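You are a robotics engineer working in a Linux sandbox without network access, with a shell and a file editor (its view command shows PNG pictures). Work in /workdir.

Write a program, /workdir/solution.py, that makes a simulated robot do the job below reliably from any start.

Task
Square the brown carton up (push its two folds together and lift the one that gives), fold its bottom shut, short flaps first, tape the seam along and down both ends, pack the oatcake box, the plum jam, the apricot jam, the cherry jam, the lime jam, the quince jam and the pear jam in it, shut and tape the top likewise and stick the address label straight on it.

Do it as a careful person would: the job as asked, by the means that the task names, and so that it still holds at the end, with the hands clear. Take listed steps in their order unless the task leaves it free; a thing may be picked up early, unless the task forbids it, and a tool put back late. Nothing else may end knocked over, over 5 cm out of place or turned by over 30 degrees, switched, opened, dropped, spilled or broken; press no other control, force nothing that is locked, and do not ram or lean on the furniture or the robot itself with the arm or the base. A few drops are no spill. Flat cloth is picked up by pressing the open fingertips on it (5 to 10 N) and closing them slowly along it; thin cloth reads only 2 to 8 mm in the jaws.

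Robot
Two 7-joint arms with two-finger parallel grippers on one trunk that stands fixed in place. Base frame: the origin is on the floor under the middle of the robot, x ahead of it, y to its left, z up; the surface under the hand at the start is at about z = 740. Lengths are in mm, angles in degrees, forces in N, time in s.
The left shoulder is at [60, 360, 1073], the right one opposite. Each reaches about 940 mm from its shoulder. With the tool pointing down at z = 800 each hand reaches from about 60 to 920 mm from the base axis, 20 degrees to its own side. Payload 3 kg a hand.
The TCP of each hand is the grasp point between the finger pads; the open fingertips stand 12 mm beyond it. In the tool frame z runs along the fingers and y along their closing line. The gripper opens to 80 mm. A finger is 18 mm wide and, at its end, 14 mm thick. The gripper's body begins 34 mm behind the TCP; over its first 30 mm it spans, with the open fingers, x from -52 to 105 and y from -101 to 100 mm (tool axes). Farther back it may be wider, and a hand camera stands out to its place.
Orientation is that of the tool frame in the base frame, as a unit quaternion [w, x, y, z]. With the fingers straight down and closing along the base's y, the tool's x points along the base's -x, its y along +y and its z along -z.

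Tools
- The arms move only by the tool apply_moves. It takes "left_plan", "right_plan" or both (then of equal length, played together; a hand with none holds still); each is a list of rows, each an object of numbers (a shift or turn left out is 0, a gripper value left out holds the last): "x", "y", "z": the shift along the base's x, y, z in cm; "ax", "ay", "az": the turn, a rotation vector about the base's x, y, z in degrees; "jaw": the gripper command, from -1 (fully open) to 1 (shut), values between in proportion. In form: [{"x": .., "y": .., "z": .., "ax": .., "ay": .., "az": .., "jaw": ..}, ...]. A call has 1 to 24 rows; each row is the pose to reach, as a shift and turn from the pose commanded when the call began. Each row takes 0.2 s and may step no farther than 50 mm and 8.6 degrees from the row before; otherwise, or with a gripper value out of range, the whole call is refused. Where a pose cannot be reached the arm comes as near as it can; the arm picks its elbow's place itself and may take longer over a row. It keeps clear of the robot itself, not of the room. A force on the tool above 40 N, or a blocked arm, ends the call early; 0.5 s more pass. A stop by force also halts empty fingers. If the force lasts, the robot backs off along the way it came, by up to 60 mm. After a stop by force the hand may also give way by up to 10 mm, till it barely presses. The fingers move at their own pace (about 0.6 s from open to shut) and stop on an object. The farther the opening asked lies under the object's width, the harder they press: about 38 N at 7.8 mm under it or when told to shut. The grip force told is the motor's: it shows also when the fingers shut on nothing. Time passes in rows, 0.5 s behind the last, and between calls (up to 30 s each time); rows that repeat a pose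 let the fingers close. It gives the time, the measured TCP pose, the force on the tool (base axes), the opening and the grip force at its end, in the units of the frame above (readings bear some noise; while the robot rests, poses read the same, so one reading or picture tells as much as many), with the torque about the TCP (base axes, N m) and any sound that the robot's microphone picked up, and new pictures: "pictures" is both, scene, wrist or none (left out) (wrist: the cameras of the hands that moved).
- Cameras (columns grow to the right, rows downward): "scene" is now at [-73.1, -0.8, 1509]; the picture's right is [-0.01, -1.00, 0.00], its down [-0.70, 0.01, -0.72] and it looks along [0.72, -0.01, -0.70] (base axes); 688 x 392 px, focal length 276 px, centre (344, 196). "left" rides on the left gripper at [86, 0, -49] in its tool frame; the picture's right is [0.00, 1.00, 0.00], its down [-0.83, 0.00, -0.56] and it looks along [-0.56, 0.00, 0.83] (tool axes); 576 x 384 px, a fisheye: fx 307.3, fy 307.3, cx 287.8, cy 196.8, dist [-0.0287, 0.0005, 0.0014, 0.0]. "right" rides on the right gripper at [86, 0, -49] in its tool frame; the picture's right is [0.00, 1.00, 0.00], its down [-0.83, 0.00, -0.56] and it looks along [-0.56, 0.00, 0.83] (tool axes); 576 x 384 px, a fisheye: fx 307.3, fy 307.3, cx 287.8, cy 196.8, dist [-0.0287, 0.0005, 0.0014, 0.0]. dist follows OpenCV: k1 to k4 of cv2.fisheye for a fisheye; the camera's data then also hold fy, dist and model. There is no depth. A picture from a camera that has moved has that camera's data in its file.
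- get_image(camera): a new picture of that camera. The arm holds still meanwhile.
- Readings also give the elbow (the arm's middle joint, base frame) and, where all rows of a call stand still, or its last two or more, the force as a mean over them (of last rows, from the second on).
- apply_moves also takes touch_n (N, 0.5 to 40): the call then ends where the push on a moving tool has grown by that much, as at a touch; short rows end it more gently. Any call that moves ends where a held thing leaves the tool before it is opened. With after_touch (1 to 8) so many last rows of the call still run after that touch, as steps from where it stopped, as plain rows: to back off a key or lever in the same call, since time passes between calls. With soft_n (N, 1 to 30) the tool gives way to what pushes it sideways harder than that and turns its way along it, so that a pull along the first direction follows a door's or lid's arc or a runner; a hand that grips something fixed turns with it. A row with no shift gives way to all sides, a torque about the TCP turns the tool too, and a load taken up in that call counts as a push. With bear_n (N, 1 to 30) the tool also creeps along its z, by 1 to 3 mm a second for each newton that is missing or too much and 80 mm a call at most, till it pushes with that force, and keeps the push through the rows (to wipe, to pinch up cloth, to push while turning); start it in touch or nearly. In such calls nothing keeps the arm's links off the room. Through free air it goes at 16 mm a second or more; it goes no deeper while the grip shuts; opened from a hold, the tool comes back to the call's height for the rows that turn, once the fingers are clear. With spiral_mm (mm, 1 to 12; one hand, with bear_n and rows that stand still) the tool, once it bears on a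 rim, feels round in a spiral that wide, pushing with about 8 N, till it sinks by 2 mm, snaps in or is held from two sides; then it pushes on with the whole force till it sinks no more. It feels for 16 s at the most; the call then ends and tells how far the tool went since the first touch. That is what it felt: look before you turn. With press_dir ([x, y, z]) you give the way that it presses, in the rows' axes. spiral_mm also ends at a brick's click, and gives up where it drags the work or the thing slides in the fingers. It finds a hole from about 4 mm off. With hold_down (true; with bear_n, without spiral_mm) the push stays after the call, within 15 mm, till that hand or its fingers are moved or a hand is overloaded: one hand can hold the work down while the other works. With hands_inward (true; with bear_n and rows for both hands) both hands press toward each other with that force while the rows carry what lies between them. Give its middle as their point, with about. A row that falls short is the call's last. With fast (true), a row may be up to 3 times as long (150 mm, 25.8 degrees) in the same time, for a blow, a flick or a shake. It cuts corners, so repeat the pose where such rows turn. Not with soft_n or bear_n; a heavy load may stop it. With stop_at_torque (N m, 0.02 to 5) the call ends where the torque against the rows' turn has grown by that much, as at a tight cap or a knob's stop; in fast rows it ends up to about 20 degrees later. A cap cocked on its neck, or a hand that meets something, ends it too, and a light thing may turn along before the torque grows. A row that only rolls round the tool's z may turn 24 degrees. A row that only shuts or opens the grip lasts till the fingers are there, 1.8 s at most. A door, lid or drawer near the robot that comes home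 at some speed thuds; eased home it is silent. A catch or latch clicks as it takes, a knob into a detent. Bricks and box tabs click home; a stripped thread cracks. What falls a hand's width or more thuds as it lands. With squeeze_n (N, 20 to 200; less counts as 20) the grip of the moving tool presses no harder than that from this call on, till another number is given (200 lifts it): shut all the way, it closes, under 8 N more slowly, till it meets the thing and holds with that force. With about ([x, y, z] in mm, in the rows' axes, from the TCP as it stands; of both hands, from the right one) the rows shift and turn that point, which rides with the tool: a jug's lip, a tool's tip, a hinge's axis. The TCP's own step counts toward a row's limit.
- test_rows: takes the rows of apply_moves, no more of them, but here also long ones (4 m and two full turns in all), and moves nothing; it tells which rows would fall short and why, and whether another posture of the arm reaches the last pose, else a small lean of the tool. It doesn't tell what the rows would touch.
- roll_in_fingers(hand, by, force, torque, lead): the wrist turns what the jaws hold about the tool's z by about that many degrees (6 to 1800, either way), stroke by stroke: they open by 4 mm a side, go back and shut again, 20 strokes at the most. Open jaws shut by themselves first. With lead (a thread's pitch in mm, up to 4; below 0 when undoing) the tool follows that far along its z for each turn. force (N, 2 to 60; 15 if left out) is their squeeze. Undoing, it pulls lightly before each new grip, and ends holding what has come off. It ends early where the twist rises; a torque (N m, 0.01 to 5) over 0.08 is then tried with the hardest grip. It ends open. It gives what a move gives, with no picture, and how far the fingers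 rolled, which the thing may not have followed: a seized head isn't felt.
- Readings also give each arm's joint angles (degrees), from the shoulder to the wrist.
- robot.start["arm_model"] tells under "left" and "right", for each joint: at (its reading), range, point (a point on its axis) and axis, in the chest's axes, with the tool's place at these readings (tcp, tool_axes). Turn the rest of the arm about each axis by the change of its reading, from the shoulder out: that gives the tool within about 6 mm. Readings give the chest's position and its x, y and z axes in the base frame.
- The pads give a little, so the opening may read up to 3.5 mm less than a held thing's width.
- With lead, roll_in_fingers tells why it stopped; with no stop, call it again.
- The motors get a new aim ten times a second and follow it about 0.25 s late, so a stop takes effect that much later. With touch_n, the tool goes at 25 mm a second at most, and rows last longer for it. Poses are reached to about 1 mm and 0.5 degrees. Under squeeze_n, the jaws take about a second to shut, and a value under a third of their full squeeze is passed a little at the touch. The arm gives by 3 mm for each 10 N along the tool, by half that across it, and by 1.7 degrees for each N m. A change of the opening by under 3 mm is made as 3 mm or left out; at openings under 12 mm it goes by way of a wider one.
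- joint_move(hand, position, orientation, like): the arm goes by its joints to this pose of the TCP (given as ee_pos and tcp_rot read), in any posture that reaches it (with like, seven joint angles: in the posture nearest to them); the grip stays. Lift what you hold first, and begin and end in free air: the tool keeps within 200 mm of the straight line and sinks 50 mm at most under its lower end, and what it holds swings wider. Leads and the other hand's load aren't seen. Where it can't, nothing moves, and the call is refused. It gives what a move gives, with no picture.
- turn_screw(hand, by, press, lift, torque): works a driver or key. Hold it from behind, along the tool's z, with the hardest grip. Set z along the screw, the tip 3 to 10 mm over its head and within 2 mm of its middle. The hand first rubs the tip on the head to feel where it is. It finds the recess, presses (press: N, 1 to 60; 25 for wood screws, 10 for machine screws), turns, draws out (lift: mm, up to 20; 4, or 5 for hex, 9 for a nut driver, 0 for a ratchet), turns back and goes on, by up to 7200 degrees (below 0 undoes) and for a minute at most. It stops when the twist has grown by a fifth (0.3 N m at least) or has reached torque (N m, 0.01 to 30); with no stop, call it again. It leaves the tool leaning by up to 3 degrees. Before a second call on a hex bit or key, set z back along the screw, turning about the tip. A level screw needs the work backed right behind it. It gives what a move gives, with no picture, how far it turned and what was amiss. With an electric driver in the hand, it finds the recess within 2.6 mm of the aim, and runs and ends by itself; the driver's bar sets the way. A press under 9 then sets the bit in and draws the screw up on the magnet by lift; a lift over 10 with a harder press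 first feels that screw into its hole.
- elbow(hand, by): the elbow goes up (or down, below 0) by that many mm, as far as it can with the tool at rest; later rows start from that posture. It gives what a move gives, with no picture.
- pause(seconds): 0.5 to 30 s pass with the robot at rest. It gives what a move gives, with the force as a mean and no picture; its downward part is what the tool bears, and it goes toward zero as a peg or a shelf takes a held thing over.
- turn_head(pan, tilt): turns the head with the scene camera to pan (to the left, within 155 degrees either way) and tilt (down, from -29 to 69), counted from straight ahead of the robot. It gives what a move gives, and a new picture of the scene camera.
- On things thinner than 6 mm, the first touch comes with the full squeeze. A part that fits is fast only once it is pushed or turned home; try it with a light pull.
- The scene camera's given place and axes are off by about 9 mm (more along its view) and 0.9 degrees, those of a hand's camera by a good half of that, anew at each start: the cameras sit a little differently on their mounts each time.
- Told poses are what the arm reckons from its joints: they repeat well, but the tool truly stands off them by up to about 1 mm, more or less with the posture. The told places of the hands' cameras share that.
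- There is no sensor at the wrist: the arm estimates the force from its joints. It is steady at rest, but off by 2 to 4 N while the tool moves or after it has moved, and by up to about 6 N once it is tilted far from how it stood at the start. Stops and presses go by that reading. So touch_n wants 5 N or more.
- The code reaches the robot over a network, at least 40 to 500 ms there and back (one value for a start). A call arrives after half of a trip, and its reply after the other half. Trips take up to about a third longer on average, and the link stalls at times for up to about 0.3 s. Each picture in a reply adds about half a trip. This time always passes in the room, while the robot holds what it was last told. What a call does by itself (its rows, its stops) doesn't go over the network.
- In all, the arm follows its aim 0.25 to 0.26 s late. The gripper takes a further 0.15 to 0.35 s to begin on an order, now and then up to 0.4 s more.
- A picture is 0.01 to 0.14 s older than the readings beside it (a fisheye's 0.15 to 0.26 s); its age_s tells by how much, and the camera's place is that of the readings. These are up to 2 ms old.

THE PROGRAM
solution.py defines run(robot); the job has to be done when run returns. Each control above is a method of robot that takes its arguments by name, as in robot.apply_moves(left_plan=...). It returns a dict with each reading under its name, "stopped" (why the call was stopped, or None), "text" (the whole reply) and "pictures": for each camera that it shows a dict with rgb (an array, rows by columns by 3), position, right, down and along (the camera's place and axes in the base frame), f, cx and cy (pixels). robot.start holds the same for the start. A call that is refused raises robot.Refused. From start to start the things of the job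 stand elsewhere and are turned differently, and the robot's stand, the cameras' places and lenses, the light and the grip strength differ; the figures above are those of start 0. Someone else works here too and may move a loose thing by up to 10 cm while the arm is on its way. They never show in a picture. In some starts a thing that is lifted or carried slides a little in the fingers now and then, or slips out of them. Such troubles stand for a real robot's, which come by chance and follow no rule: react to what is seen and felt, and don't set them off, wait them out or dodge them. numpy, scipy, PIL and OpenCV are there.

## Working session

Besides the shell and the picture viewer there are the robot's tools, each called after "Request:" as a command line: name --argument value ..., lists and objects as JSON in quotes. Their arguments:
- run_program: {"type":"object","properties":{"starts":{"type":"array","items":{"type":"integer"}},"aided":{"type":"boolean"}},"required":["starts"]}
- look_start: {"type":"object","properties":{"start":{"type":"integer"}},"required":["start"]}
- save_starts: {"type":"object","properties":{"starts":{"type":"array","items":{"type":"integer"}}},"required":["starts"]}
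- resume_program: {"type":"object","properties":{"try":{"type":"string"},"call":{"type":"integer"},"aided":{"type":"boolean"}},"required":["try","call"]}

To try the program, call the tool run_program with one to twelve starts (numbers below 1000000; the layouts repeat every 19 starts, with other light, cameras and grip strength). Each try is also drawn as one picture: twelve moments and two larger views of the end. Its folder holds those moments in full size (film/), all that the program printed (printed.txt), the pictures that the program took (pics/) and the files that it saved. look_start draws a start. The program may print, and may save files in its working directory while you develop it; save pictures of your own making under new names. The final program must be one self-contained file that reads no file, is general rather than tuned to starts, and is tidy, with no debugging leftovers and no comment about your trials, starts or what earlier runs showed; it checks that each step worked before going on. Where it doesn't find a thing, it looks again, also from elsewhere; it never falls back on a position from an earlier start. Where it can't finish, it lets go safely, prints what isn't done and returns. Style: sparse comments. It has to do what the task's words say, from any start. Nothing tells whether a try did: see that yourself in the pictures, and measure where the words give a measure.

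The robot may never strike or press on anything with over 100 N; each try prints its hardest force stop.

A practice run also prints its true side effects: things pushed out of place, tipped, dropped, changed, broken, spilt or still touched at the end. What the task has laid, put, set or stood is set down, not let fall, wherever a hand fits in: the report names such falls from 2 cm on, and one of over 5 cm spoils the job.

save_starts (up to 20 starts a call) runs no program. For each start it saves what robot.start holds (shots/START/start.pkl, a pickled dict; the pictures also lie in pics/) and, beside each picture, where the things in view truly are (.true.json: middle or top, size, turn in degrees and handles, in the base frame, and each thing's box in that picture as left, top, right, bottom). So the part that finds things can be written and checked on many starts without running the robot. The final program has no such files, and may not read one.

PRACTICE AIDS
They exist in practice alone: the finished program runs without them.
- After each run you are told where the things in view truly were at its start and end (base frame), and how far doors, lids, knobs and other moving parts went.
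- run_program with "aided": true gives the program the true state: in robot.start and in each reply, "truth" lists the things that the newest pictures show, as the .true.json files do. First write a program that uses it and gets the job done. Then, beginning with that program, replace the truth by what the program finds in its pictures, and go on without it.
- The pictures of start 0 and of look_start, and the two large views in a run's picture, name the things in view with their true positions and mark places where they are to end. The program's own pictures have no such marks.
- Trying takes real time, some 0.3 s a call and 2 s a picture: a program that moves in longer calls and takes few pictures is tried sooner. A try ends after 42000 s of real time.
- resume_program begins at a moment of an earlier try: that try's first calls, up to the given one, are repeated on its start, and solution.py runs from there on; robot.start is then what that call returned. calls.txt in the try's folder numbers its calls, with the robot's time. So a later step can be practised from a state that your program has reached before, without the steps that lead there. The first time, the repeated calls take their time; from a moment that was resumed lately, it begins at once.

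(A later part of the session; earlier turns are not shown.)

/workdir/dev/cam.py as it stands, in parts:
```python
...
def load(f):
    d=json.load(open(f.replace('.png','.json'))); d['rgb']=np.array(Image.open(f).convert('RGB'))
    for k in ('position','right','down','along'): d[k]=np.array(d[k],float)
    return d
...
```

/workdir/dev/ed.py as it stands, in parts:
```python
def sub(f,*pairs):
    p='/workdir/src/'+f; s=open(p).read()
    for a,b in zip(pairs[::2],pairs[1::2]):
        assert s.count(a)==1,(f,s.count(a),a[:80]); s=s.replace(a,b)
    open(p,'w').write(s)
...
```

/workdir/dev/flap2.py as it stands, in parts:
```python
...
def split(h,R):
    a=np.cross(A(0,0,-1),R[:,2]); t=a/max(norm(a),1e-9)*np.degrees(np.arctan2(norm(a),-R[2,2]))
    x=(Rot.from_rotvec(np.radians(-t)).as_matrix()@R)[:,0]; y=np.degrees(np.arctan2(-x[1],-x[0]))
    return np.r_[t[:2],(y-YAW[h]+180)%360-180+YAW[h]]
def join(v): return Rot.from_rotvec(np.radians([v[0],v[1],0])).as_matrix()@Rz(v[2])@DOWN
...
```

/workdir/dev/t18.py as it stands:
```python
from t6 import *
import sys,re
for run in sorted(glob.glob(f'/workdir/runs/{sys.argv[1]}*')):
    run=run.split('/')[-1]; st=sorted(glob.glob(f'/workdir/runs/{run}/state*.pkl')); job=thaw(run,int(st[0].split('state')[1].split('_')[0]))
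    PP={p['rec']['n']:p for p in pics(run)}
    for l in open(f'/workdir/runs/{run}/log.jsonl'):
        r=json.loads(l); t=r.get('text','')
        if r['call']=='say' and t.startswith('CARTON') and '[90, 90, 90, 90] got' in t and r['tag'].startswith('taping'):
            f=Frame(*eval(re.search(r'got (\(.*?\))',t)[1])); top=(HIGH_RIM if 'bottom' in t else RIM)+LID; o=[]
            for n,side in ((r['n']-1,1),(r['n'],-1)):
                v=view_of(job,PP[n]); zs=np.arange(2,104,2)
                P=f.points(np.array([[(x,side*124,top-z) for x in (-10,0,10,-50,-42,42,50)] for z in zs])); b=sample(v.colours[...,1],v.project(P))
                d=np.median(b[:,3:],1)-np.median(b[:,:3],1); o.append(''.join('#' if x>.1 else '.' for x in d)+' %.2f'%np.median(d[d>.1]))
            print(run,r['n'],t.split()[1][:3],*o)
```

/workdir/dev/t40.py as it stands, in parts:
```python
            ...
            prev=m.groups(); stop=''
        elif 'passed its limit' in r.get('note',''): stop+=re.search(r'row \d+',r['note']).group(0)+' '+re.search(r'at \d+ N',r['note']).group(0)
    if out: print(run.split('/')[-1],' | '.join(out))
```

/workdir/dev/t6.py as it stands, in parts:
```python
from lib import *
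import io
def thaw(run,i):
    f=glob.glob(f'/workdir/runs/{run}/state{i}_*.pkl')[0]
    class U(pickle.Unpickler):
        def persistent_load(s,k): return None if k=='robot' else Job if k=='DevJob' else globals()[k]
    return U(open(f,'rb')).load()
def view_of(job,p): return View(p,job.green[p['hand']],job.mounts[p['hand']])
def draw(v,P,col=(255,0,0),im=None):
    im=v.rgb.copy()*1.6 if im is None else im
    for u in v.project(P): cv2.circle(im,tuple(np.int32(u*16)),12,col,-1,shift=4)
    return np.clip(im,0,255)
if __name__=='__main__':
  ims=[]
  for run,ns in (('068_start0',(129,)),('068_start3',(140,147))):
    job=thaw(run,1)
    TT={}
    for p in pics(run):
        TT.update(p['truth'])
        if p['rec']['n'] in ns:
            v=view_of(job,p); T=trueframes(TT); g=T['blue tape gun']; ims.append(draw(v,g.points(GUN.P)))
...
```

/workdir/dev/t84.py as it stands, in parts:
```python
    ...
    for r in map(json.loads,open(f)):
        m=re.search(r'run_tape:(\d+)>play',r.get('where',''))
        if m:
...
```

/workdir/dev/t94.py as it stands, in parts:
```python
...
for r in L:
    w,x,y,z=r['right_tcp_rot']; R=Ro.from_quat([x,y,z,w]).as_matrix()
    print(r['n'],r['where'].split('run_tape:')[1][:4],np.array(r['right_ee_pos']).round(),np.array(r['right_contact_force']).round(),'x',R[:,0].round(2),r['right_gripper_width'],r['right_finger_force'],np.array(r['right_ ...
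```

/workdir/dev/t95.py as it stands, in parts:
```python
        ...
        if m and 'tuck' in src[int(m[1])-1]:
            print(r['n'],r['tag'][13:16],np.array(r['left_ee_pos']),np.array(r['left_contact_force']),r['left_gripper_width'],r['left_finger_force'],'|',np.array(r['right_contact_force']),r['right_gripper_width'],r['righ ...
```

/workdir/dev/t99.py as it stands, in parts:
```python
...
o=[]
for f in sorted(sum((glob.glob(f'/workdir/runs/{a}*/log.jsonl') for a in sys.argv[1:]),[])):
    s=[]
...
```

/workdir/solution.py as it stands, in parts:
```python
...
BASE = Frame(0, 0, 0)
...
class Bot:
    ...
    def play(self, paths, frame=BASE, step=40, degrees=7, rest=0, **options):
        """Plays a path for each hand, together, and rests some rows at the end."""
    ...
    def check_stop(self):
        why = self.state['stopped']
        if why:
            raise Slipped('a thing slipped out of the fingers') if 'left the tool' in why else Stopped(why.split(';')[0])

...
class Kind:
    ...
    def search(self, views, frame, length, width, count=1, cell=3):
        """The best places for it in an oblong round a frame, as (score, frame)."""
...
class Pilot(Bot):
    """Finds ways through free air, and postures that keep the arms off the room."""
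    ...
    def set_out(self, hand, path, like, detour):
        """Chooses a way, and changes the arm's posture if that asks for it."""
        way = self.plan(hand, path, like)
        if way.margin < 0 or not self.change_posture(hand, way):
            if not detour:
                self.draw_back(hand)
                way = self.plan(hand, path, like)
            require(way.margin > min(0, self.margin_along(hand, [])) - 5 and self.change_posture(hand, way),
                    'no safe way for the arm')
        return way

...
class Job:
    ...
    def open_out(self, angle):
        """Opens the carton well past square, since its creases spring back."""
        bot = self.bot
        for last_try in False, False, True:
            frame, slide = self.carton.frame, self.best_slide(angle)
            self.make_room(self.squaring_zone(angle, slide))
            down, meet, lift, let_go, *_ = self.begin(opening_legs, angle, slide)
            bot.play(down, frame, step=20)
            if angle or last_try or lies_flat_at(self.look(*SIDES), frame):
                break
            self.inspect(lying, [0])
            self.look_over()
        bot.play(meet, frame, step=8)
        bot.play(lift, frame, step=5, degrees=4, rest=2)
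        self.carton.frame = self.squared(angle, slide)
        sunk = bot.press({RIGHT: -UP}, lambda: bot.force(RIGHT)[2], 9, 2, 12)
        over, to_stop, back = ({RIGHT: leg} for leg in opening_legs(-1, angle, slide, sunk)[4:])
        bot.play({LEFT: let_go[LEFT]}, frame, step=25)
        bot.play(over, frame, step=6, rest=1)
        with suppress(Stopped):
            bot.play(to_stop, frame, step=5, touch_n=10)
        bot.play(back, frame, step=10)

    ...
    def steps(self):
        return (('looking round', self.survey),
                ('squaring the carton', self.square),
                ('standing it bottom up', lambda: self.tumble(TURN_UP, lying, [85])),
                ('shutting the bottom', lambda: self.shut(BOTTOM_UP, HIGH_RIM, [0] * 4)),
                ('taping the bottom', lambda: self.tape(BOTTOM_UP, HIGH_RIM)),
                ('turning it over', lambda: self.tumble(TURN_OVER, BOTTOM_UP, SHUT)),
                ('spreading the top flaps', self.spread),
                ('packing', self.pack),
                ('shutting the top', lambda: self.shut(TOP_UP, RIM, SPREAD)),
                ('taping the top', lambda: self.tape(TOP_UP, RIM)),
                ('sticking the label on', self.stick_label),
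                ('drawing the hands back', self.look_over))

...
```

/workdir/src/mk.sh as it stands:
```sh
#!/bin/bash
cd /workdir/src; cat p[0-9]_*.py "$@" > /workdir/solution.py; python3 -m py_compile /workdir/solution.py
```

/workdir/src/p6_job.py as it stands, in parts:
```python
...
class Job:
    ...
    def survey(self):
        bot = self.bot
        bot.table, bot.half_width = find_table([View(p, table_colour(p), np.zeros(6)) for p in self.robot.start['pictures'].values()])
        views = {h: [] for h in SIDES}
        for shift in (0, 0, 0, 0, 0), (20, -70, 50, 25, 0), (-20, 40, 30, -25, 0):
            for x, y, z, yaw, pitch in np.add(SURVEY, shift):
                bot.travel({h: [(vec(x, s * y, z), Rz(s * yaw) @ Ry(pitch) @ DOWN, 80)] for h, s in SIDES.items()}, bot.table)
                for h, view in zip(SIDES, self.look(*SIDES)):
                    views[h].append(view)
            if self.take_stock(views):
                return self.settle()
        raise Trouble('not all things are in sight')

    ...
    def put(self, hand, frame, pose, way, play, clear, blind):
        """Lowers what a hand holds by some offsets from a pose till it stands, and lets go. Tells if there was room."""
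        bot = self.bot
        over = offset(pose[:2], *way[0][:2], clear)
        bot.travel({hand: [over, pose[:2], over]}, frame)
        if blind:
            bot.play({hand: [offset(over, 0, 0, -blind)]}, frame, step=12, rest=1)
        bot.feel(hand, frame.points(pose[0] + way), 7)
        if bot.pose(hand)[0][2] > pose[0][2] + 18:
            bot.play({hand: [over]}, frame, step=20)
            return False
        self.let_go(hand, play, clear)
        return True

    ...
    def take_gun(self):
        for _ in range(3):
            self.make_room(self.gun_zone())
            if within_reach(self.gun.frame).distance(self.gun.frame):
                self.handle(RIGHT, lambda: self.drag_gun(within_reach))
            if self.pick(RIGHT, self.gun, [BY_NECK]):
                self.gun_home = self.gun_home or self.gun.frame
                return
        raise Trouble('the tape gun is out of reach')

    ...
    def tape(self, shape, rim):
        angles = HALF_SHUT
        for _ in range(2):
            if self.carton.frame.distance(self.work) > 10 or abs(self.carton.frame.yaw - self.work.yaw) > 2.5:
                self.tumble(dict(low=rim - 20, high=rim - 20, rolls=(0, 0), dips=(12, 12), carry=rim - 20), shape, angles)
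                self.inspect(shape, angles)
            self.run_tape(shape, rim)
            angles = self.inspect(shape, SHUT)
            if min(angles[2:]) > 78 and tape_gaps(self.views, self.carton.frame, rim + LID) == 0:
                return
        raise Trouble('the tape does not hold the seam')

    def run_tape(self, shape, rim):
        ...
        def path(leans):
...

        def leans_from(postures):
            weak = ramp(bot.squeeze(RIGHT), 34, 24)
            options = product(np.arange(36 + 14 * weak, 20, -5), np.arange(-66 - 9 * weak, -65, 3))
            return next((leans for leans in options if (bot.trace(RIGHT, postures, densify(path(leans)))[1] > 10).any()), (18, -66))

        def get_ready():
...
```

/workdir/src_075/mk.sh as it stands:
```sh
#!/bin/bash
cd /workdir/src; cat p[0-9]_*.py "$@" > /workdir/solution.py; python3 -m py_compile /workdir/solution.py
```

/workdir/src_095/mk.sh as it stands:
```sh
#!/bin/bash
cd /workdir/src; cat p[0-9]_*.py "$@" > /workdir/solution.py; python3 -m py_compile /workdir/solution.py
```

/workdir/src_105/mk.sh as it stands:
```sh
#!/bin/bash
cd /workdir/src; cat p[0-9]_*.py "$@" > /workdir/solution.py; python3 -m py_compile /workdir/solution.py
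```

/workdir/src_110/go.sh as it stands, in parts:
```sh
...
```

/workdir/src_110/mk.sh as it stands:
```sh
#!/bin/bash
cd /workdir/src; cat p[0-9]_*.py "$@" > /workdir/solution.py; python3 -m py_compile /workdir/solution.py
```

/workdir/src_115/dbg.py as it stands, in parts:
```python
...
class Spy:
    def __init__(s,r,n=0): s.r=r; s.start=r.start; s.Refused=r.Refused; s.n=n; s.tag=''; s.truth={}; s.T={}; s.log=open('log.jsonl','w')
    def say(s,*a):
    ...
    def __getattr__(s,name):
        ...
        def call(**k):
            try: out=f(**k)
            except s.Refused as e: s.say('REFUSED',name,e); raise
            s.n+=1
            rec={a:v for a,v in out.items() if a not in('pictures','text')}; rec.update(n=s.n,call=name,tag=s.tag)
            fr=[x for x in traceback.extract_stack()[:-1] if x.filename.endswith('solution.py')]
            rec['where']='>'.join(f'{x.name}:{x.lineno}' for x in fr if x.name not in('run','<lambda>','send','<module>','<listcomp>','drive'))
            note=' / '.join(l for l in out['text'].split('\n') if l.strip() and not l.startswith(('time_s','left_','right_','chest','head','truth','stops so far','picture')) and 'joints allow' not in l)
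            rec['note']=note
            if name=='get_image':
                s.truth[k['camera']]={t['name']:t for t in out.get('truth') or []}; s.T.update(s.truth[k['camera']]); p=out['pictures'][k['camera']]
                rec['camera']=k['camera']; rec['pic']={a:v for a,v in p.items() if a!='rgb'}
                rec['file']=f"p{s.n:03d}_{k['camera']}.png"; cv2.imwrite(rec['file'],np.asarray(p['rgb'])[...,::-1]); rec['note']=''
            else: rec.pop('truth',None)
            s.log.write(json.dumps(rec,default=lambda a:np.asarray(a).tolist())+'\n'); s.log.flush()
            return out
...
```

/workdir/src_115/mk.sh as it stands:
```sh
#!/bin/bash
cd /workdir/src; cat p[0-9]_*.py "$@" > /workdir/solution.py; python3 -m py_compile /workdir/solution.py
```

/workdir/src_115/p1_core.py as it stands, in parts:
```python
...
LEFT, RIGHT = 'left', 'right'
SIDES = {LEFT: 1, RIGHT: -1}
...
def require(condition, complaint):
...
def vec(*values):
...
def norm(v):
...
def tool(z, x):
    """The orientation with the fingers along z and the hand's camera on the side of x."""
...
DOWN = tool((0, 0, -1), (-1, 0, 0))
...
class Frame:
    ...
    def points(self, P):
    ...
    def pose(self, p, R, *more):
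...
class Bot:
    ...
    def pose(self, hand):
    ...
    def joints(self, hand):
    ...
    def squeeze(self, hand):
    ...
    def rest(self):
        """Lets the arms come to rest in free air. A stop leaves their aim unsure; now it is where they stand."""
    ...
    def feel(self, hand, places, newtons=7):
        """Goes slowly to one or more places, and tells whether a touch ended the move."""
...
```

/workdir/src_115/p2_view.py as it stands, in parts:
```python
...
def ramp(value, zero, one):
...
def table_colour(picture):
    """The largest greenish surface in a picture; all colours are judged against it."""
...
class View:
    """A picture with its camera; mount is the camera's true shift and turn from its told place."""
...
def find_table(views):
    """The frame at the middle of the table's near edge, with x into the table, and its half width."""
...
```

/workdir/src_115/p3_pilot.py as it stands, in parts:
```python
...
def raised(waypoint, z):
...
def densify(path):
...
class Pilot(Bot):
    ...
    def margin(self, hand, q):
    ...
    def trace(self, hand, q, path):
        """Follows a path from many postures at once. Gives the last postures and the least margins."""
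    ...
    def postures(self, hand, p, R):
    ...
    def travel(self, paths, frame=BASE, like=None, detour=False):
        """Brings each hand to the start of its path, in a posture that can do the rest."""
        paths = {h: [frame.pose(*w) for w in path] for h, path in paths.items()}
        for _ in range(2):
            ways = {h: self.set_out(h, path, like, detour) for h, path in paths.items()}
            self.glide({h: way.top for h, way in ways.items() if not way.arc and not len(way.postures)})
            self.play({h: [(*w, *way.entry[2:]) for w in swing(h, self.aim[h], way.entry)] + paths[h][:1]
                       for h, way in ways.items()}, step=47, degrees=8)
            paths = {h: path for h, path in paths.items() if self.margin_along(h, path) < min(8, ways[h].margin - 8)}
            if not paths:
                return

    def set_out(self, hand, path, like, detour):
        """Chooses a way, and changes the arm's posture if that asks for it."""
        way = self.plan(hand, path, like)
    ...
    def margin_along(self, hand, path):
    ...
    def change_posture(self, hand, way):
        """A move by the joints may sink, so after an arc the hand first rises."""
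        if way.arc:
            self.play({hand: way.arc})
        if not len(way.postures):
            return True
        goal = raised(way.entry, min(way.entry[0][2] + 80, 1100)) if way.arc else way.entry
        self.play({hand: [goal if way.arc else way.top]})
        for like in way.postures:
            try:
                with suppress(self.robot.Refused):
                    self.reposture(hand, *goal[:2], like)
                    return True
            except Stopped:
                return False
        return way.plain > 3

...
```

View /workdir/v/a.png

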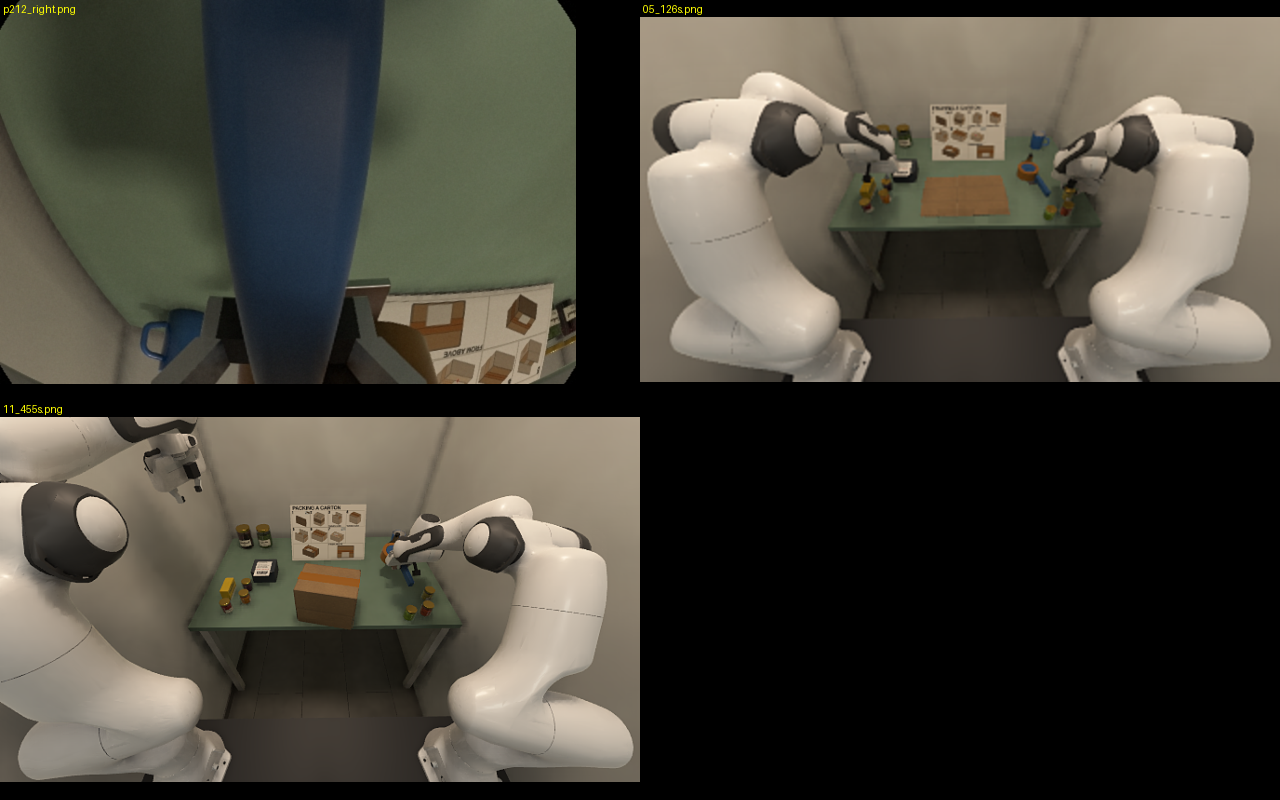

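```bash
cd /workdir/dev; cat > e.py <<'E'
from ed import *
sub('p6_job.py',
'''        bot.table, bot.half_width = find_table([View(p, table_colour(p), np.zeros(6)) for p in self.robot.start['pictures'].values()])
''','''        pictures = [self.robot.start['pictures'][h] for h in SIDES]
        bot.table, bot.half_width = find_table([View(p, table_colour(p), np.zeros(6)) for p in pictures])
''',
'''        bot.feel(hand, frame.points(pose[0] + way), 7)
''','''        bot.feel(hand, frame.points(pose[0] + way), 14 if self.held[hand][0] is self.gun else 7)
''',
'''            weak = ramp(bot.squeeze(RIGHT), 34, 24)
            options = product(np.arange(36 + 14 * weak, 20, -5), np.arange(-66 - 9 * weak, -65, 3))
            return next((leans for leans in options if (bot.trace(RIGHT, postures, densify(path(leans)))[1] > 10).any()), (18, -66))
''','''            def margin(leans):
                return bot.trace(RIGHT, postures, densify(path(leans)))[1].max()

            weak, least = ramp(bot.squeeze(RIGHT), 34, 24), (18, -66)
            enough = min(10, max(0, margin(least) - 6))
            options = product(np.arange(36 + 14 * weak, 20, -5), np.arange(-66 - 9 * weak, -65, 3))
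            return next((leans for leans in options if margin(leans) > enough), least)
''')
sub('p3_pilot.py',
'''        for _ in range(2):
            ways = {h: self.set_out''','''        for _ in range(3):
            ways = {h: self.set_out''',
'''            if not paths:
                return

''','''            if not paths:
                return
        require(all(self.margin_along(h, path) > -8 for h, path in paths.items()), 'the arm takes no safe posture')

''',
'''        """A move by the joints may sink, so after an arc the hand first rises."""''',
'''        """A long move by the joints may sink, so after an arc the hand first rises."""''',
'''        goal = raised(way.entry, min(way.entry[0][2] + 80, 1100)) if way.arc else way.entry
''','''        far = way.arc and norm(self.joints(hand) - way.postures[0]) > 50
        goal = raised(way.entry, min(way.entry[0][2] + 80, 1100)) if far else way.entry
''')
E
python3 e.py; cd ../src; ./go.sh 0 0 99; sed -n 1,44p ../dev/fake.py; sed -n 44,140p ../dev/fake.py
```

```text
# offline kinematic dry run of the whole job on a saved layout
from lib import *
import sys,traceback
class Refused(Exception): pass
class FakeRobot:
    Refused=Refused
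    def __init__(s,n):
        s.start=pickle.load(open(f'/workdir/shots/{n}/start.pkl','rb')); s.st={k:v for k,v in s.start.items() if k!='pictures'}
        ch=vec(*s.start['chest position']); s.arms={h:Arm(s.start['arm_model'][h],ch) for h in SIDES}
        s.q={h:vec(*s.st[h+'_joint angles'])[None] for h in SIDES}; s.aim={}
        for h in SIDES:
            w,x,y,z=s.st[h+'_tcp_rot']; s.aim[h]=vec(*s.st[h+'_ee_pos']),Rotation.from_quat([x,y,z,w]).as_matrix()
        s.t=0; s.n=0; s.job=None; s.minw={h:0 for h in SIDES}; s.warn=[]
    def out(s,text=''):
        for h in SIDES:
            p,R=s.aim[h]; x,y,z,w=Rotation.from_matrix(R).as_quat()
            s.st[h+'_ee_pos']=list(p); s.st[h+'_tcp_rot']=[w,x,y,z]; s.st[h+'_joint angles']=list(s.q[h][0])
        s.st['left_contact_force']=[0,15,9]; s.st['right_contact_force']=[0,-15,0]
        s.n+=1; return {**s.st,'text':text,'stopped':None,'pictures':{}}
    def where(s): return '>'.join(f'{x.name}:{x.lineno}' for x in traceback.extract_stack() if ('p6_' in x.filename or x.name=='travel' and 'p3_' in x.filename) and x.name not in('<lambda>','<genexpr>','handle','errand','begin'))
    def apply_moves(s,left_plan=None,right_plan=None,**o):
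        text=''; plans={h:p for h,p in ((LEFT,left_plan),(RIGHT,right_plan)) if p}; base=dict(s.aim); n=len(next(iter(plans.values()))); assert 1<=n<=24
        for i in range(n):
            for h,plan in plans.items():
                r=plan[i]; p=base[h][0]+10*vec(r['x'],r['y'],r['z']); R=turn(vec(r['ax'],r['ay'],r['az']))@base[h][1]
                assert norm(p-s.aim[h][0])<50.01 and norm(rotvec(R@s.aim[h][1].T))<8.61,'row too long'
                s.q[h],miss=s.arms[h].follow(s.q[h],p,R,4); s.aim[h]=p,R
                if miss[0]>8: s.warn.append(f'miss {miss[0]:.0f} {h} {s.where()}')
                m=s.job.bot.margin(h,s.q[h])[0]
                if m<0: s.warn.append(f'links {m:.0f} {why(s.job.bot,h,s.q[h][0],None)[0]} {h} {s.where()}')
                s.st[h+'_gripper_width']=max(40*(1-r['jaw']),s.minw[h] if r['jaw']>.99 else 0)
            P={h:s.aim[h][0]+hand_points(s.st[h+'_gripper_width'])@s.aim[h][1].T for h in SIDES}
            d=np.linalg.norm(P[LEFT][:,None]-P[RIGHT],axis=2).min()
            if d<12: s.warn.append(f'hands {d:.0f} {s.where()}')
            for h in plans:
                for t in s.job.bot.things:
                    if t is not s.job.carton and t is not s.target and t.gap(P[h]).min()<3: s.warn.append(f'near {t.name} {t.gap(P[h]).min():.0f} {h} {s.where()}')
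        s.t+=.2*n+.8; return s.out(text)
    def joint_move(s,hand,position,orientation,like):
        w,x,y,z=orientation; s.aim[hand]=vec(*position),Rotation.from_quat([x,y,z,w]).as_matrix()
        s.q[hand],_=s.arms[hand].follow(vec(*like)[None],*s.aim[hand],10); s.t+=5; s.jm=getattr(s,'jm',0)+1; return s.out()
    def elbow(s,hand,by): s.warn.append('elbow '+s.where()); return s.out()
    def pause(s,seconds): s.t+=seconds; return s.out()
    target=None
    target=None
def layout(n):
    T={}
    for f in glob.glob(f'/workdir/shots/{n}/pics/*.true.json'):
        for t in json.load(open(f))['things']: T[t['name']]=t
    return T
exec(open('/workdir/dev/fakejob.py').read())
def dry(n,last=99):
    r=FakeRobot(n); job=FakeJob(r); r.job=job; job.n=n; res=[]
    for i,(name,step) in enumerate(job.steps()):
        if i>last: break
        t=time.time()
        try: step()
        except Exception as e:
            res.append(f"FAIL {name} {'>'.join(f'{x.name}:{x.lineno}' for x in traceback.extract_tb(e.__traceback__)[1:])} {e}"); break
    seen={}
    for w in [w for w in r.warn if not(w.startswith('hands') and int(w.split()[1])>=5)]: seen.setdefault(' '.join(x for x in w.split() if not x.lstrip('-').isdigit()),w)
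    return f"{n}: t={r.t:.0f} calls={r.n} jm={getattr(r,'jm',0)} moved={getattr(job,'puts',0)} "+'\n    '.join(res+list(seen.values())[:8])
if __name__=='__main__':
    from multiprocessing import Pool
    ns=list(map(int,sys.argv[1:])) or range(19)
    with Pool(min(len(ns),os.cpu_count())) as p:
        for o in p.imap(dry,ns): print(o,flush=True)
```

```bash
cd /workdir/src; cat >> dbg.py <<'E'
_travel=Pilot.travel
def travel(s,paths,frame=BASE,*a,**k):
    _travel(s,paths,frame,*a,**k)
    for h,p in paths.items():
        m=s.margin_along(h,[frame.pose(*w) for w in p])
        if m<10 and hasattr(s.robot,'say'): s.robot.say('MARGIN',h,round(m),'>'.join(x.name for x in traceback.extract_stack()[-4:-1]))
Pilot.travel=travel
E
cd ../dev; cat > t100.py <<'E'
# near-failures of a batch
import json,glob,sys,re,collections,numpy as np
from scipy.spatial.transform import Rotation as Ro
for f in sorted(sum((glob.glob(f'/workdir/runs/{a}*/log.jsonl') for a in sys.argv[1:]),[])):
    L=list(map(json.loads,open(f))); o=[]; src=open(f.replace('log.jsonl','solution.py')).read().split('\n')
    C=collections.Counter(r['tag'] for r in L if r['call']=='say' and r['text'].startswith('CARTON'))
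    for tag,n in {'squaring the carton':1,'standing it bottom up':0,'shutting the bottom':4,'taping the bottom':1,'turning it over':0,'spreading the top flaps':3,'packing':0,'shutting the top':4,'taping the top':1,'sticking the label on':2}.items():
        if C[tag]>n: o.append(f'{tag.split()[0][:5]}{tag.split()[-1][:3]}+{C[tag]-n}')
    last=None; g=0
    for r in L:
        t=r.get('text',''); w=r.get('where',''); s=r.get('stopped') or ''
        if t.startswith('MARGIN') and int(t.split()[2])<6: o.append(f"{r['n']}:{t[7:]}")
        if t.startswith(('REFUSED','FAIL')): o.append(f"{r['n']}:{t[:22]}")
        if t.startswith('FALLEN') and ' True ' in t: o.append(f"{r['n']}:fallen")
        if t.startswith('REFIND') and 'label' not in t and (' False ' in t or float(re.search(r'moved (\S+)',t)[1])>12): o.append(f"{r['n']}:{t.split()[1]}{'?' if ' False ' in t else '~'+re.search(r'moved (\d+)',t)[1]}")
        if 'draw_back' in w and 'draw_back' not in (last or ''): o.append(f"{r['n']}:back")
        if 'passed its limit' in s or 'blocked' in s: o.append(f"{r['n']}:STOP")
        if 'left the tool' in s and 'perform' not in w and 'label' not in w: o.append(f"{r['n']}:slip")
        if 'leant' in r.get('note',''): o.append(f"{r['n']}:LEANT")
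        m=re.search(r'run_tape:(\d+)>play',w)
        if m and 'bot.play(meet' in src[int(m[1])-1]:
            q=r['right_tcp_rot']; R=Ro.from_quat([*q[1:],q[0]]).as_matrix(); o.append('lean%d@%d'%(np.degrees(np.arccos(R[2,0])),r['right_finger_force']))
        if m and 'snap' in r['note'] and 'cut' not in src[int(m[1])-1]: o.append('snap:'+src[int(m[1])-1].split('(')[1].split(',')[0])
        if w: last=w
    print(f.split('/')[3][9:],'L%d'%(int(f.split('/')[3][9:])%19),*o)
E
python3 t100.py 115 116; cd ../src; ./go.sh 0 0 99
```

```text
102 L7 tapinbot+1 tapintop+1 59:quince~57 lean35@43 lean34@43 snap:up snap:end
103 L8 tapinbot+1 tapintop+1 57:slip 92:pear? 191:back lean35@39 262:back 273:pear? lean34@39 snap:up snap:end
106 L11 tapintop+2 lean49@22 281:back lean44@22 snap:up snap:end lean44@22 snap:up snap:end
110 L15 tapinbot+1 tapintop+1 lean35@35 lean35@35 snap:up snap:end 518:back 518:FAIL stick_label:1907>
85 L9 tapintop+1 lean44@28 214:plum? 248:oatcake? 251:oatcake~78 lean43@28 snap:up snap:end
86 L10 tapintop+1 76:plum? lean35@41 lean35@41 snap:up snap:end
88 L12 tapinbot+1 tapintop+1 lean34@38 lean35@37 snap:up snap:end
89 L13 tapintop+1 lean35@41 lean35@41 snap:up snap:end
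90 L14 shutttop+1 tapintop+1 80:cherry? lean37@32 361:slip 401:STOP lean38@32 snap:up snap:end
92 L16 tapintop+1 64:cherry? lean35@36 212:cherry? lean34@37 snap:up snap:end
93 L17 tapintop+1 lean34@41 lean34@41 snap:up snap:end 475:STOP
94 L18 tapinbot+1 tapintop+1 56:apricot? lean47@25 232:apricot? lean48@25 snap:meet snap:up snap:end
110 L15 tapinbot+1 tapintop+1 49:lime~74 120:back lean35@34 lean35@35 snap:up snap:end
114 L0 23:oatcake~95 26:oatcake? 30:oatcake~26 85:oatcake~36 lean34@41 210:FAIL <lambda>:1925>tap
115 L1 tapinbot+1 tapintop+1 lean35@34 lean35@34 snap:up snap:end
116 L2 tapinbot+1 tapintop+1 54:lime~87 185:slip lean40@30 lean35@29 snap:up snap:end
117 L3 tapintop+1 75:plum? lean35@35 lean35@36 snap:up snap:end
121 L7 tapintop+1 lean45@26 lean45@25 snap:meet snap:up snap:end
122 L8 tapinbot+1 101:REFUSED joint_move it  lean34@37 235:STOP 235:LEANT 235:FAIL <lambda>:1926>tum
125 L11 tapinbot+1 187:back 203:slip 215:back lean18@21 lean18@21 382:FAIL <lambda>:1925>tap
126 L12 tapintop+1 lean35@40 lean17@40 snap:up snap:end
127 L13 1:back 1:FAIL survey:1274>trave
129 L15 tapinbot+1 tapintop+1 lean34@40 lean34@40 snap:up snap:end
130 L16 tapinbot+1 tapintop+1 67:cherry? lean34@43 lean17@44 snap:up snap:end
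```

```bash
cd /workdir/dev; python3 t18.py 115_start 2>/dev/null | cut -c1-150; python3 t94.py 116_start130 top | cut -c1-75,112-
```

```text
115_start102 243 bot #############################...................... 0.57 ##############################..................... 0.53
115_start102 497 top ##################################################. 0.36 ################################################### 0.36
115_start103 253 bot #############################...................... 0.55 ##############################..................... 0.50
115_start103 539 top ################################################### 0.37 ################################################### 0.37
115_start106 270 bot ##############################..................... 0.63 #############################...................... 0.51
115_start106 564 top ################################################### 0.39 ....................############################### 0.38
115_start106 616 top ################################################### 0.40 ##################################################. 0.39
115_start110 239 bot #############################...................... 0.56 #############################...................... 0.49
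115_start110 493 top ################################################### 0.34 ################################################### 0.40
115_start85 195 bot ###############################.................#.. 0.62 ##############################..................... 0.58
115_start85 478 top ################################################### 0.46 ################################################### 0.44
115_start86 205 bot #############################...................... 0.53 ##############################..................... 0.48
115_start86 462 top ################################################### 0.38 ################################################### 0.38
115_start88 222 bot ##############################..................... 0.55 ##############################..................... 0.63
115_start88 485 top ################################################### 0.42 ################################################### 0.47
115_start89 232 bot ##############################..................... 0.57 ##############################..................... 0.44
115_start89 519 top ################################################### 0.38 ################################################### 0.36
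115_start90 216 bot ##############################..................... 0.57 #############################...................... 0.58
115_start90 502 top ################################################### 0.37 ################################################### 0.44
115_start92 196 bot ##############################..................... 0.54 ##############################..................... 0.49
115_start92 461 top ################################################### 0.36 ################################################### 0.40
115_start93 208 bot #############################...................... 0.56 ##############################..................... 0.55
115_start93 469 top ################################################### 0.37 ################################################### 0.43
115_start94 199 bot ##############################..................... 0.56 ##############################..................... 0.50
115_start94 480 top ################################################### 0.38 ################################################### 0.38
433 1791 [ 574. -274. 1081.] [ 0.  1. -5.] x [-0.17 -0.28  0.94] 22.0 43.5    -4.] 
434 1791 [ 574. -274. 1081.] [-0.  0. -5.] x [-0.17 -0.28  0.94] 22.0 43.5    -4.] 
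435 1792 [ 574. -274. 1081.] [ 0.  2. -5.] x [-0.17 -0.28  0.94] 22.0 43.8    -4.] 
436 1793 [ 574. -274. 1081.] [-0.  1. -5.] x [-0.17 -0.28  0.94] 22.0 43.7    -4.] 
437 1795 [ 575. -274.  955.] [-0.  0. -6.] x [-0.17 -0.28  0.95] 22.0 43.5    12.] 
438 1797 [ 581. -242.  955.] [-2. -6. -5.] x [-0.17 -0.25  0.95] 22.0 44.2     8.] heard: rip
439 1798 [ 578. -256. 1011.] [-0.  2. -5.] x [-0.19 -0.36  0.91] 22.0 43.9     9.] heard: snap, rip, rip
440 1798 [ 589. -192. 1033.] [ 2.  0. -6.] x [-0.15 -0.15  0.98] 22.0 43.7   -10.] 
441 1799 [ 589. -192. 1032.] [ 2. -0. -2.] x [-0.15 -0.15  0.98] 22.0 43.8    -9.] heard: rip
442 1799 [ 589. -192. 1032.] [ 2. -1.  1.] x [-0.15 -0.16  0.98] 22.0 43.8    -9.] 
443 1799 [ 589. -192. 1032.] [ 2. -1.  1.] x [-0.15 -0.16  0.98] 22.0 43.3    -9.] 
444 1799 [ 589. -192. 1032.] [ 2. -0.  1.] x [-0.15 -0.16  0.98] 22.0 44.1    -9.] 
445 1799 [ 589. -193. 1032.] [ 1. -1.  3.] x [-0.15 -0.16  0.97] 22.0 43.8    -9.] 
446 1801 [ 606. -102. 1033.] [-0. -1.  2.] x [-0.15 -0.13  0.98] 22.0 43.8   -16.] heard: rip, rip, rip
447 1802 [ 606. -102. 1033.] [-0. -0.  3.] x [-0.15 -0.13  0.98] 22.0 43.9   -16.] 
448 1803 [ 606. -102. 1033.] [-1.  0.  4.] x [-0.15 -0.14  0.98] 22.0 43.3   -16.] 
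449 1804 [ 630.   27. 1042.] [-0. -2. 10.] x [-0.06  0.34  0.94] 22.0 44.1   -52.] heard: rip, rip
450 1804 [ 653.  156. 1026.] [-0.  0.  5.] x [-0.01  0.58  0.81] 22.0 44.4   -78.] heard: rip, rip
451 1804 [667. 238. 959.] [ 1.  1. -0.] x [0.05 0.92 0.39] 22.0 44.0 [  56.] 
452 1805 [667. 238. 959.] [ 0.  2. -1.] x [0.05 0.92 0.39] 22.0 43.5 [  56.] 
453 1806 [667. 238. 959.] [ 0.  1. -3.] x [0.05 0.92 0.39] 22.0 44.3 [  56.] 
454 1807 [667. 238. 959.] [ 0.  0. -3.] x [0.05 0.92 0.39] 22.0 44.1 [  56.] 
455 1808 [669. 254. 931.] [ 2.  7. -4.] x [0.04 0.9  0.43] 22.0 43.9 [  57.] heard: rip
456 1809 [668. 252. 892.] [ 2. 10. -5.] x [0.04 0.9  0.43] 22.0 43.8 [  57.] heard: rip, snap, rip
457 1810 [668. 243. 937.] [-0. -0. -4.] x [0.01 0.71 0.71] 22.3 43.5 [  56.] 
458 1811 [668. 243. 937.] [-1.  2. -6.] x [0.01 0.71 0.7 ] 22.3 43.7 [  56.] 
459 1813 [668. 244. 937.] [-0.  0. -5.] x [0.01 0.71 0.7 ] 22.3 43.5 [  56.] 
460 1814 [ 599. -143. 1148.] [-0.  0. -6.] x [-0.09  0.19  0.98] 22.0 43.6   -45.] heard: snap
```

```bash
cd /workdir; ls runs/116_start130/*.png | head -14; ls; grep -ril "poster\|sheet" --include=*.json shots/0 | head; python3 - <<'E'
import json,glob
for f in glob.glob('/workdir/shots/0/pics/*.true.json'):
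    d=json.load(open(f)); print(f,[k for k in d],[t['name'] for t in d['things']])
E
```

```text
runs/116_start130/film.png
runs/116_start130/p003_left.png
runs/116_start130/p004_right.png
runs/116_start130/p007_left.png
runs/116_start130/p008_right.png
runs/116_start130/p011_left.png
runs/116_start130/p012_right.png
runs/116_start130/p015_left.png
runs/116_start130/p016_right.png
runs/116_start130/p019_left.png
runs/116_start130/p020_right.png
runs/116_start130/p023_left.png
runs/116_start130/p036_left.png
runs/116_start130/p049_right.png
__pycache__
dev
pics
runs
shots
solution.py
src
src_075
src_095
src_105
src_110
src_115
start0
v
/workdir/shots/0/pics/000_scene.true.json ['time_s', 'things'] ['oatcake box', 'brown carton inside', 'plum jam', 'apricot jam', 'cherry jam', 'lime jam', 'quince jam', 'pear jam', 'address label', 'brown carton back bottom flap', 'brown carton back wall', 'brown carton back top flap', 'blue tape gun', 'brown carton left bottom flap', 'brown carton left wall', 'brown carton front bottom flap']
/workdir/shots/0/pics/000_right.true.json ['time_s', 'things'] ['oatcake box', 'brown carton inside', 'plum jam', 'apricot jam', 'cherry jam', 'lime jam', 'quince jam', 'pear jam', 'address label', 'brown carton back bottom flap', 'brown carton back wall', 'brown carton back top flap', 'blue tape gun', 'brown carton left bottom flap', 'brown carton left wall', 'brown carton front bottom flap']
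/workdir/shots/0/pics/000_left.true.json ['time_s', 'things'] ['oatcake box', 'brown carton inside', 'plum jam', 'apricot jam', 'cherry jam', 'lime jam', 'quince jam', 'pear jam', 'address label', 'brown carton back bottom flap', 'brown carton back wall', 'brown carton back top flap', 'blue tape gun', 'brown carton left bottom flap', 'brown carton left wall', 'brown carton front bottom flap']
```

```bash
cd /workdir; python3 - <<'E'
import cv2,numpy as np,glob
a=cv2.imread('runs/116_start130/p019_left.png'); b=cv2.imread('runs/116_start130/p020_right.png')
cv2.imwrite('v/a.png',cv2.resize(np.hstack([a,b]),None,fx=1.5,fy=1.5,interpolation=cv2.INTER_CUBIC))
E
```

```text
(no output)
```

View /workdir/v/a.png

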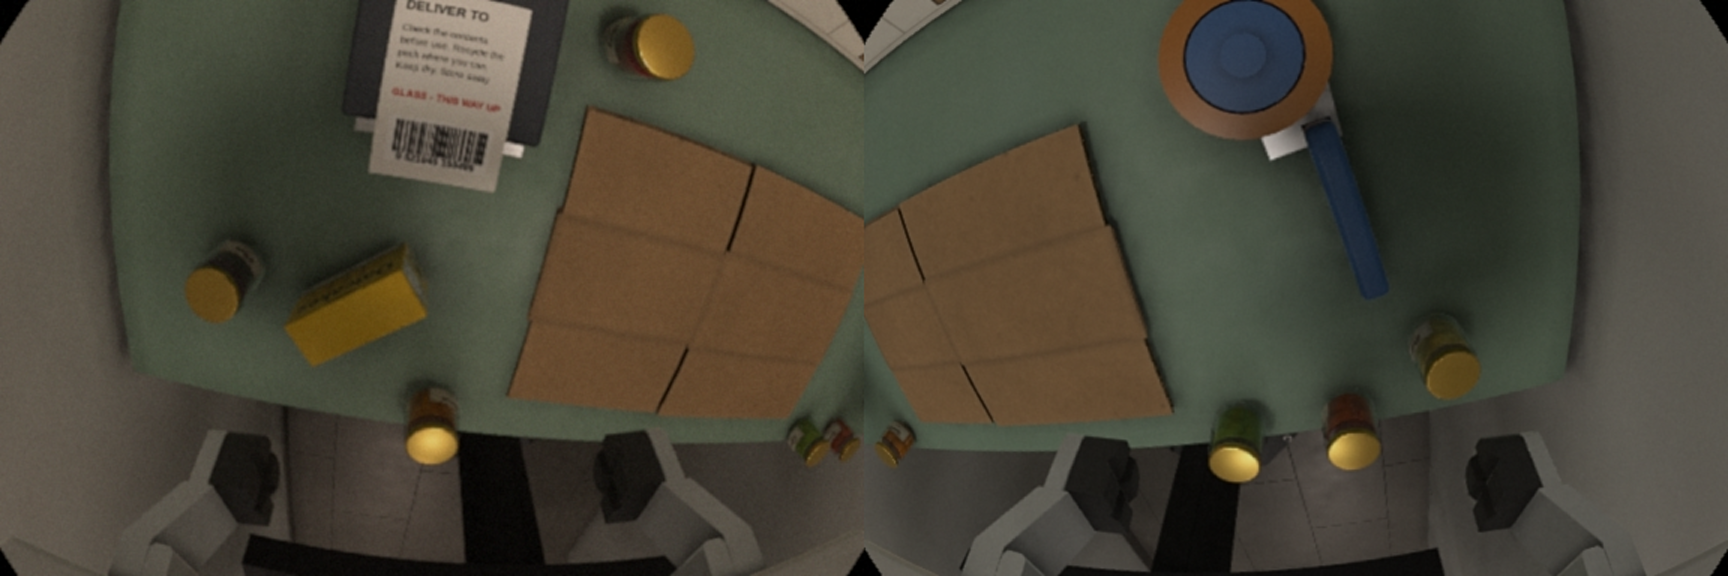

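```bash
cd /workdir/src; cat > /tmp/x.py <<'E'
def run(robot):
    bot=Pilot(robot); h=LEFT
    bot.travel({RIGHT:[(vec(560,-300,1080),DOWN)]})
    for i,(p,R) in enumerate([(vec(800,30,900),tool((1,0,0.25),(0,0,1))),(vec(860,20,880),tool((1,0,0.35),(0,0,1)))]):
        bot.travel({h:[(p,R)]}); bot.rest()
        cv2.imwrite(f'poster{i}.png',np.asarray(robot.get_image(camera=h)['pictures'][h]['rgb'])[...,::-1])
E
./mk.sh /tmp/x.py
```

```text
(no output)
```

Request:
run_program --starts '[0]' --aided true

```text
start 0: the program ran to its end; ended at 16 s after 9 calls; force stops 0; side effects: none; picture: runs/122_start0/film.png
truly, at the start (base frame, mm): oatcake box middle [719.0, 250.0, 770.0], turned 57.0 degrees; brown carton inside top [675.0, 70.0, 828.0], turned -90.0 degrees; plum jam middle [765.0, 368.0, 772.0], turned 77.0 degrees; apricot jam middle [563.0, 234.0, 772.0], turned 22.0 degrees; cherry jam middle [625.0, 432.0, 772.0], turned -41.0 degrees; lime jam middle [599.0, -341.0, 772.0], turned 100.0 degrees; quince jam middle [593.0, -466.0, 772.0], turned -20.0 degrees; pear jam middle [690.0, -287.0, 772.0], turned -75.0 degrees; address label middle [845.0, 295.0, 815.0], turned -90.0 degrees; brown carton back bottom flap middle [626.0, -100.0, 752.0], turned to 0.0 degrees (shut 90.0, open 0.0); brown carton back wall middle [720.0, -100.0, 752.0], turned to 178.0 degrees (shut 90.0, open 0.0); brown carton back top flap middle [814.0, -100.0, 752.0], turned to 0.0 degrees (shut 90.0, open 0.0); blue tape gun middle [834.0, -371.0, 769.0], turned 10.0 degrees; brown carton left bottom flap middle [630.0, 105.0, 749.0], turned to 0.0 degrees (shut 90.0, open 0.0); brown carton left wall middle [720.0, 105.0, 749.0],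 turned to 2.0 degrees (shut 90.0, open 0.0); brown carton front bottom flap middle [626.0, 70.0, 742.0], turned to 0.0 degrees (shut 90.0, open 0.0)
truly, at the end (base frame, mm): plum jam middle [765.0, 368.0, 772.0], turned 77.0 degrees; apricot jam middle [563.0, 234.0, 772.0], turned 22.0 degrees; cherry jam middle [625.0, 432.0, 772.0], turned -41.0 degrees; lime jam middle [599.0, -341.0, 772.0], turned 100.0 degrees; quince jam middle [593.0, -466.0, 772.0], turned -20.0 degrees; pear jam middle [690.0, -287.0, 772.0], turned -75.0 degrees; address label middle [845.0, 295.0, 815.0], turned -90.0 degrees; brown carton back top flap middle [814.0, -100.0, 752.0], turned to 0.0 degrees (shut 90.0, open 0.0); brown carton left wall middle [720.0, 105.0, 749.0], turned to 2.0 degrees (shut 90.0, open 0.0); brown carton back wall middle [720.0, -100.0, 752.0], turned to 178.0 degrees (shut 90.0, open 0.0); carton leaflet middle [1109.0, -45.0, 873.0], turned -90.0 degrees; brown carton front bottom flap middle [626.0, 70.0, 742.0], turned to 0.0 degrees (shut 90.0, open 0.0); brown carton left bottom flap middle [630.0, 105.0, 749.0], turned to 0.0 degrees (shut 90.0, open 0.0); brown carton back bottom flap middle [626.0, -100.0, 752.0], turned to 0.0 degrees (shut 90.0, open 0.0); label feeder middle [871.0, 295.0, 777.0], turned -90.0 degrees; blue tape gun middle [834.0, -371.0, 769.0], turned 10.0 degrees
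truly, parts that move: brown carton back bottom flap turns from 90 (shut) to 0 (open) degrees: 0 at the start, 0 to 0 on the way, 0 at the end; brown carton back wall turns from 90 (shut) to 0 (open) degrees: 178 at the start, 178 to 178 on the way, 178 at the end; brown carton back top flap turns from 90 (shut) to 0 (open) degrees: 0 at the start, 0 to 0 on the way, 0 at the end; brown carton left bottom flap turns from 90 (shut) to 0 (open) degrees: 0 at the start, 0 to 0 on the way, 0 at the end; brown carton left wall turns from 90 (shut) to 0 (open) degrees: 2 at the start, 2 to 2 on the way, 2 at the end; brown carton front bottom flap turns from 90 (shut) to 0 (open) degrees: 0 at the start, 0 to 0 on the way, 0 at the end; brown carton left top flap turns from 90 (shut) to 0 (open) degrees: 0 at the start, 0 to 0 on the way, 0 at the end; brown carton front top flap turns from 90 (shut) to 0 (open) degrees: 0 at the start, 0 to 0 on the way, 0 at the end
```

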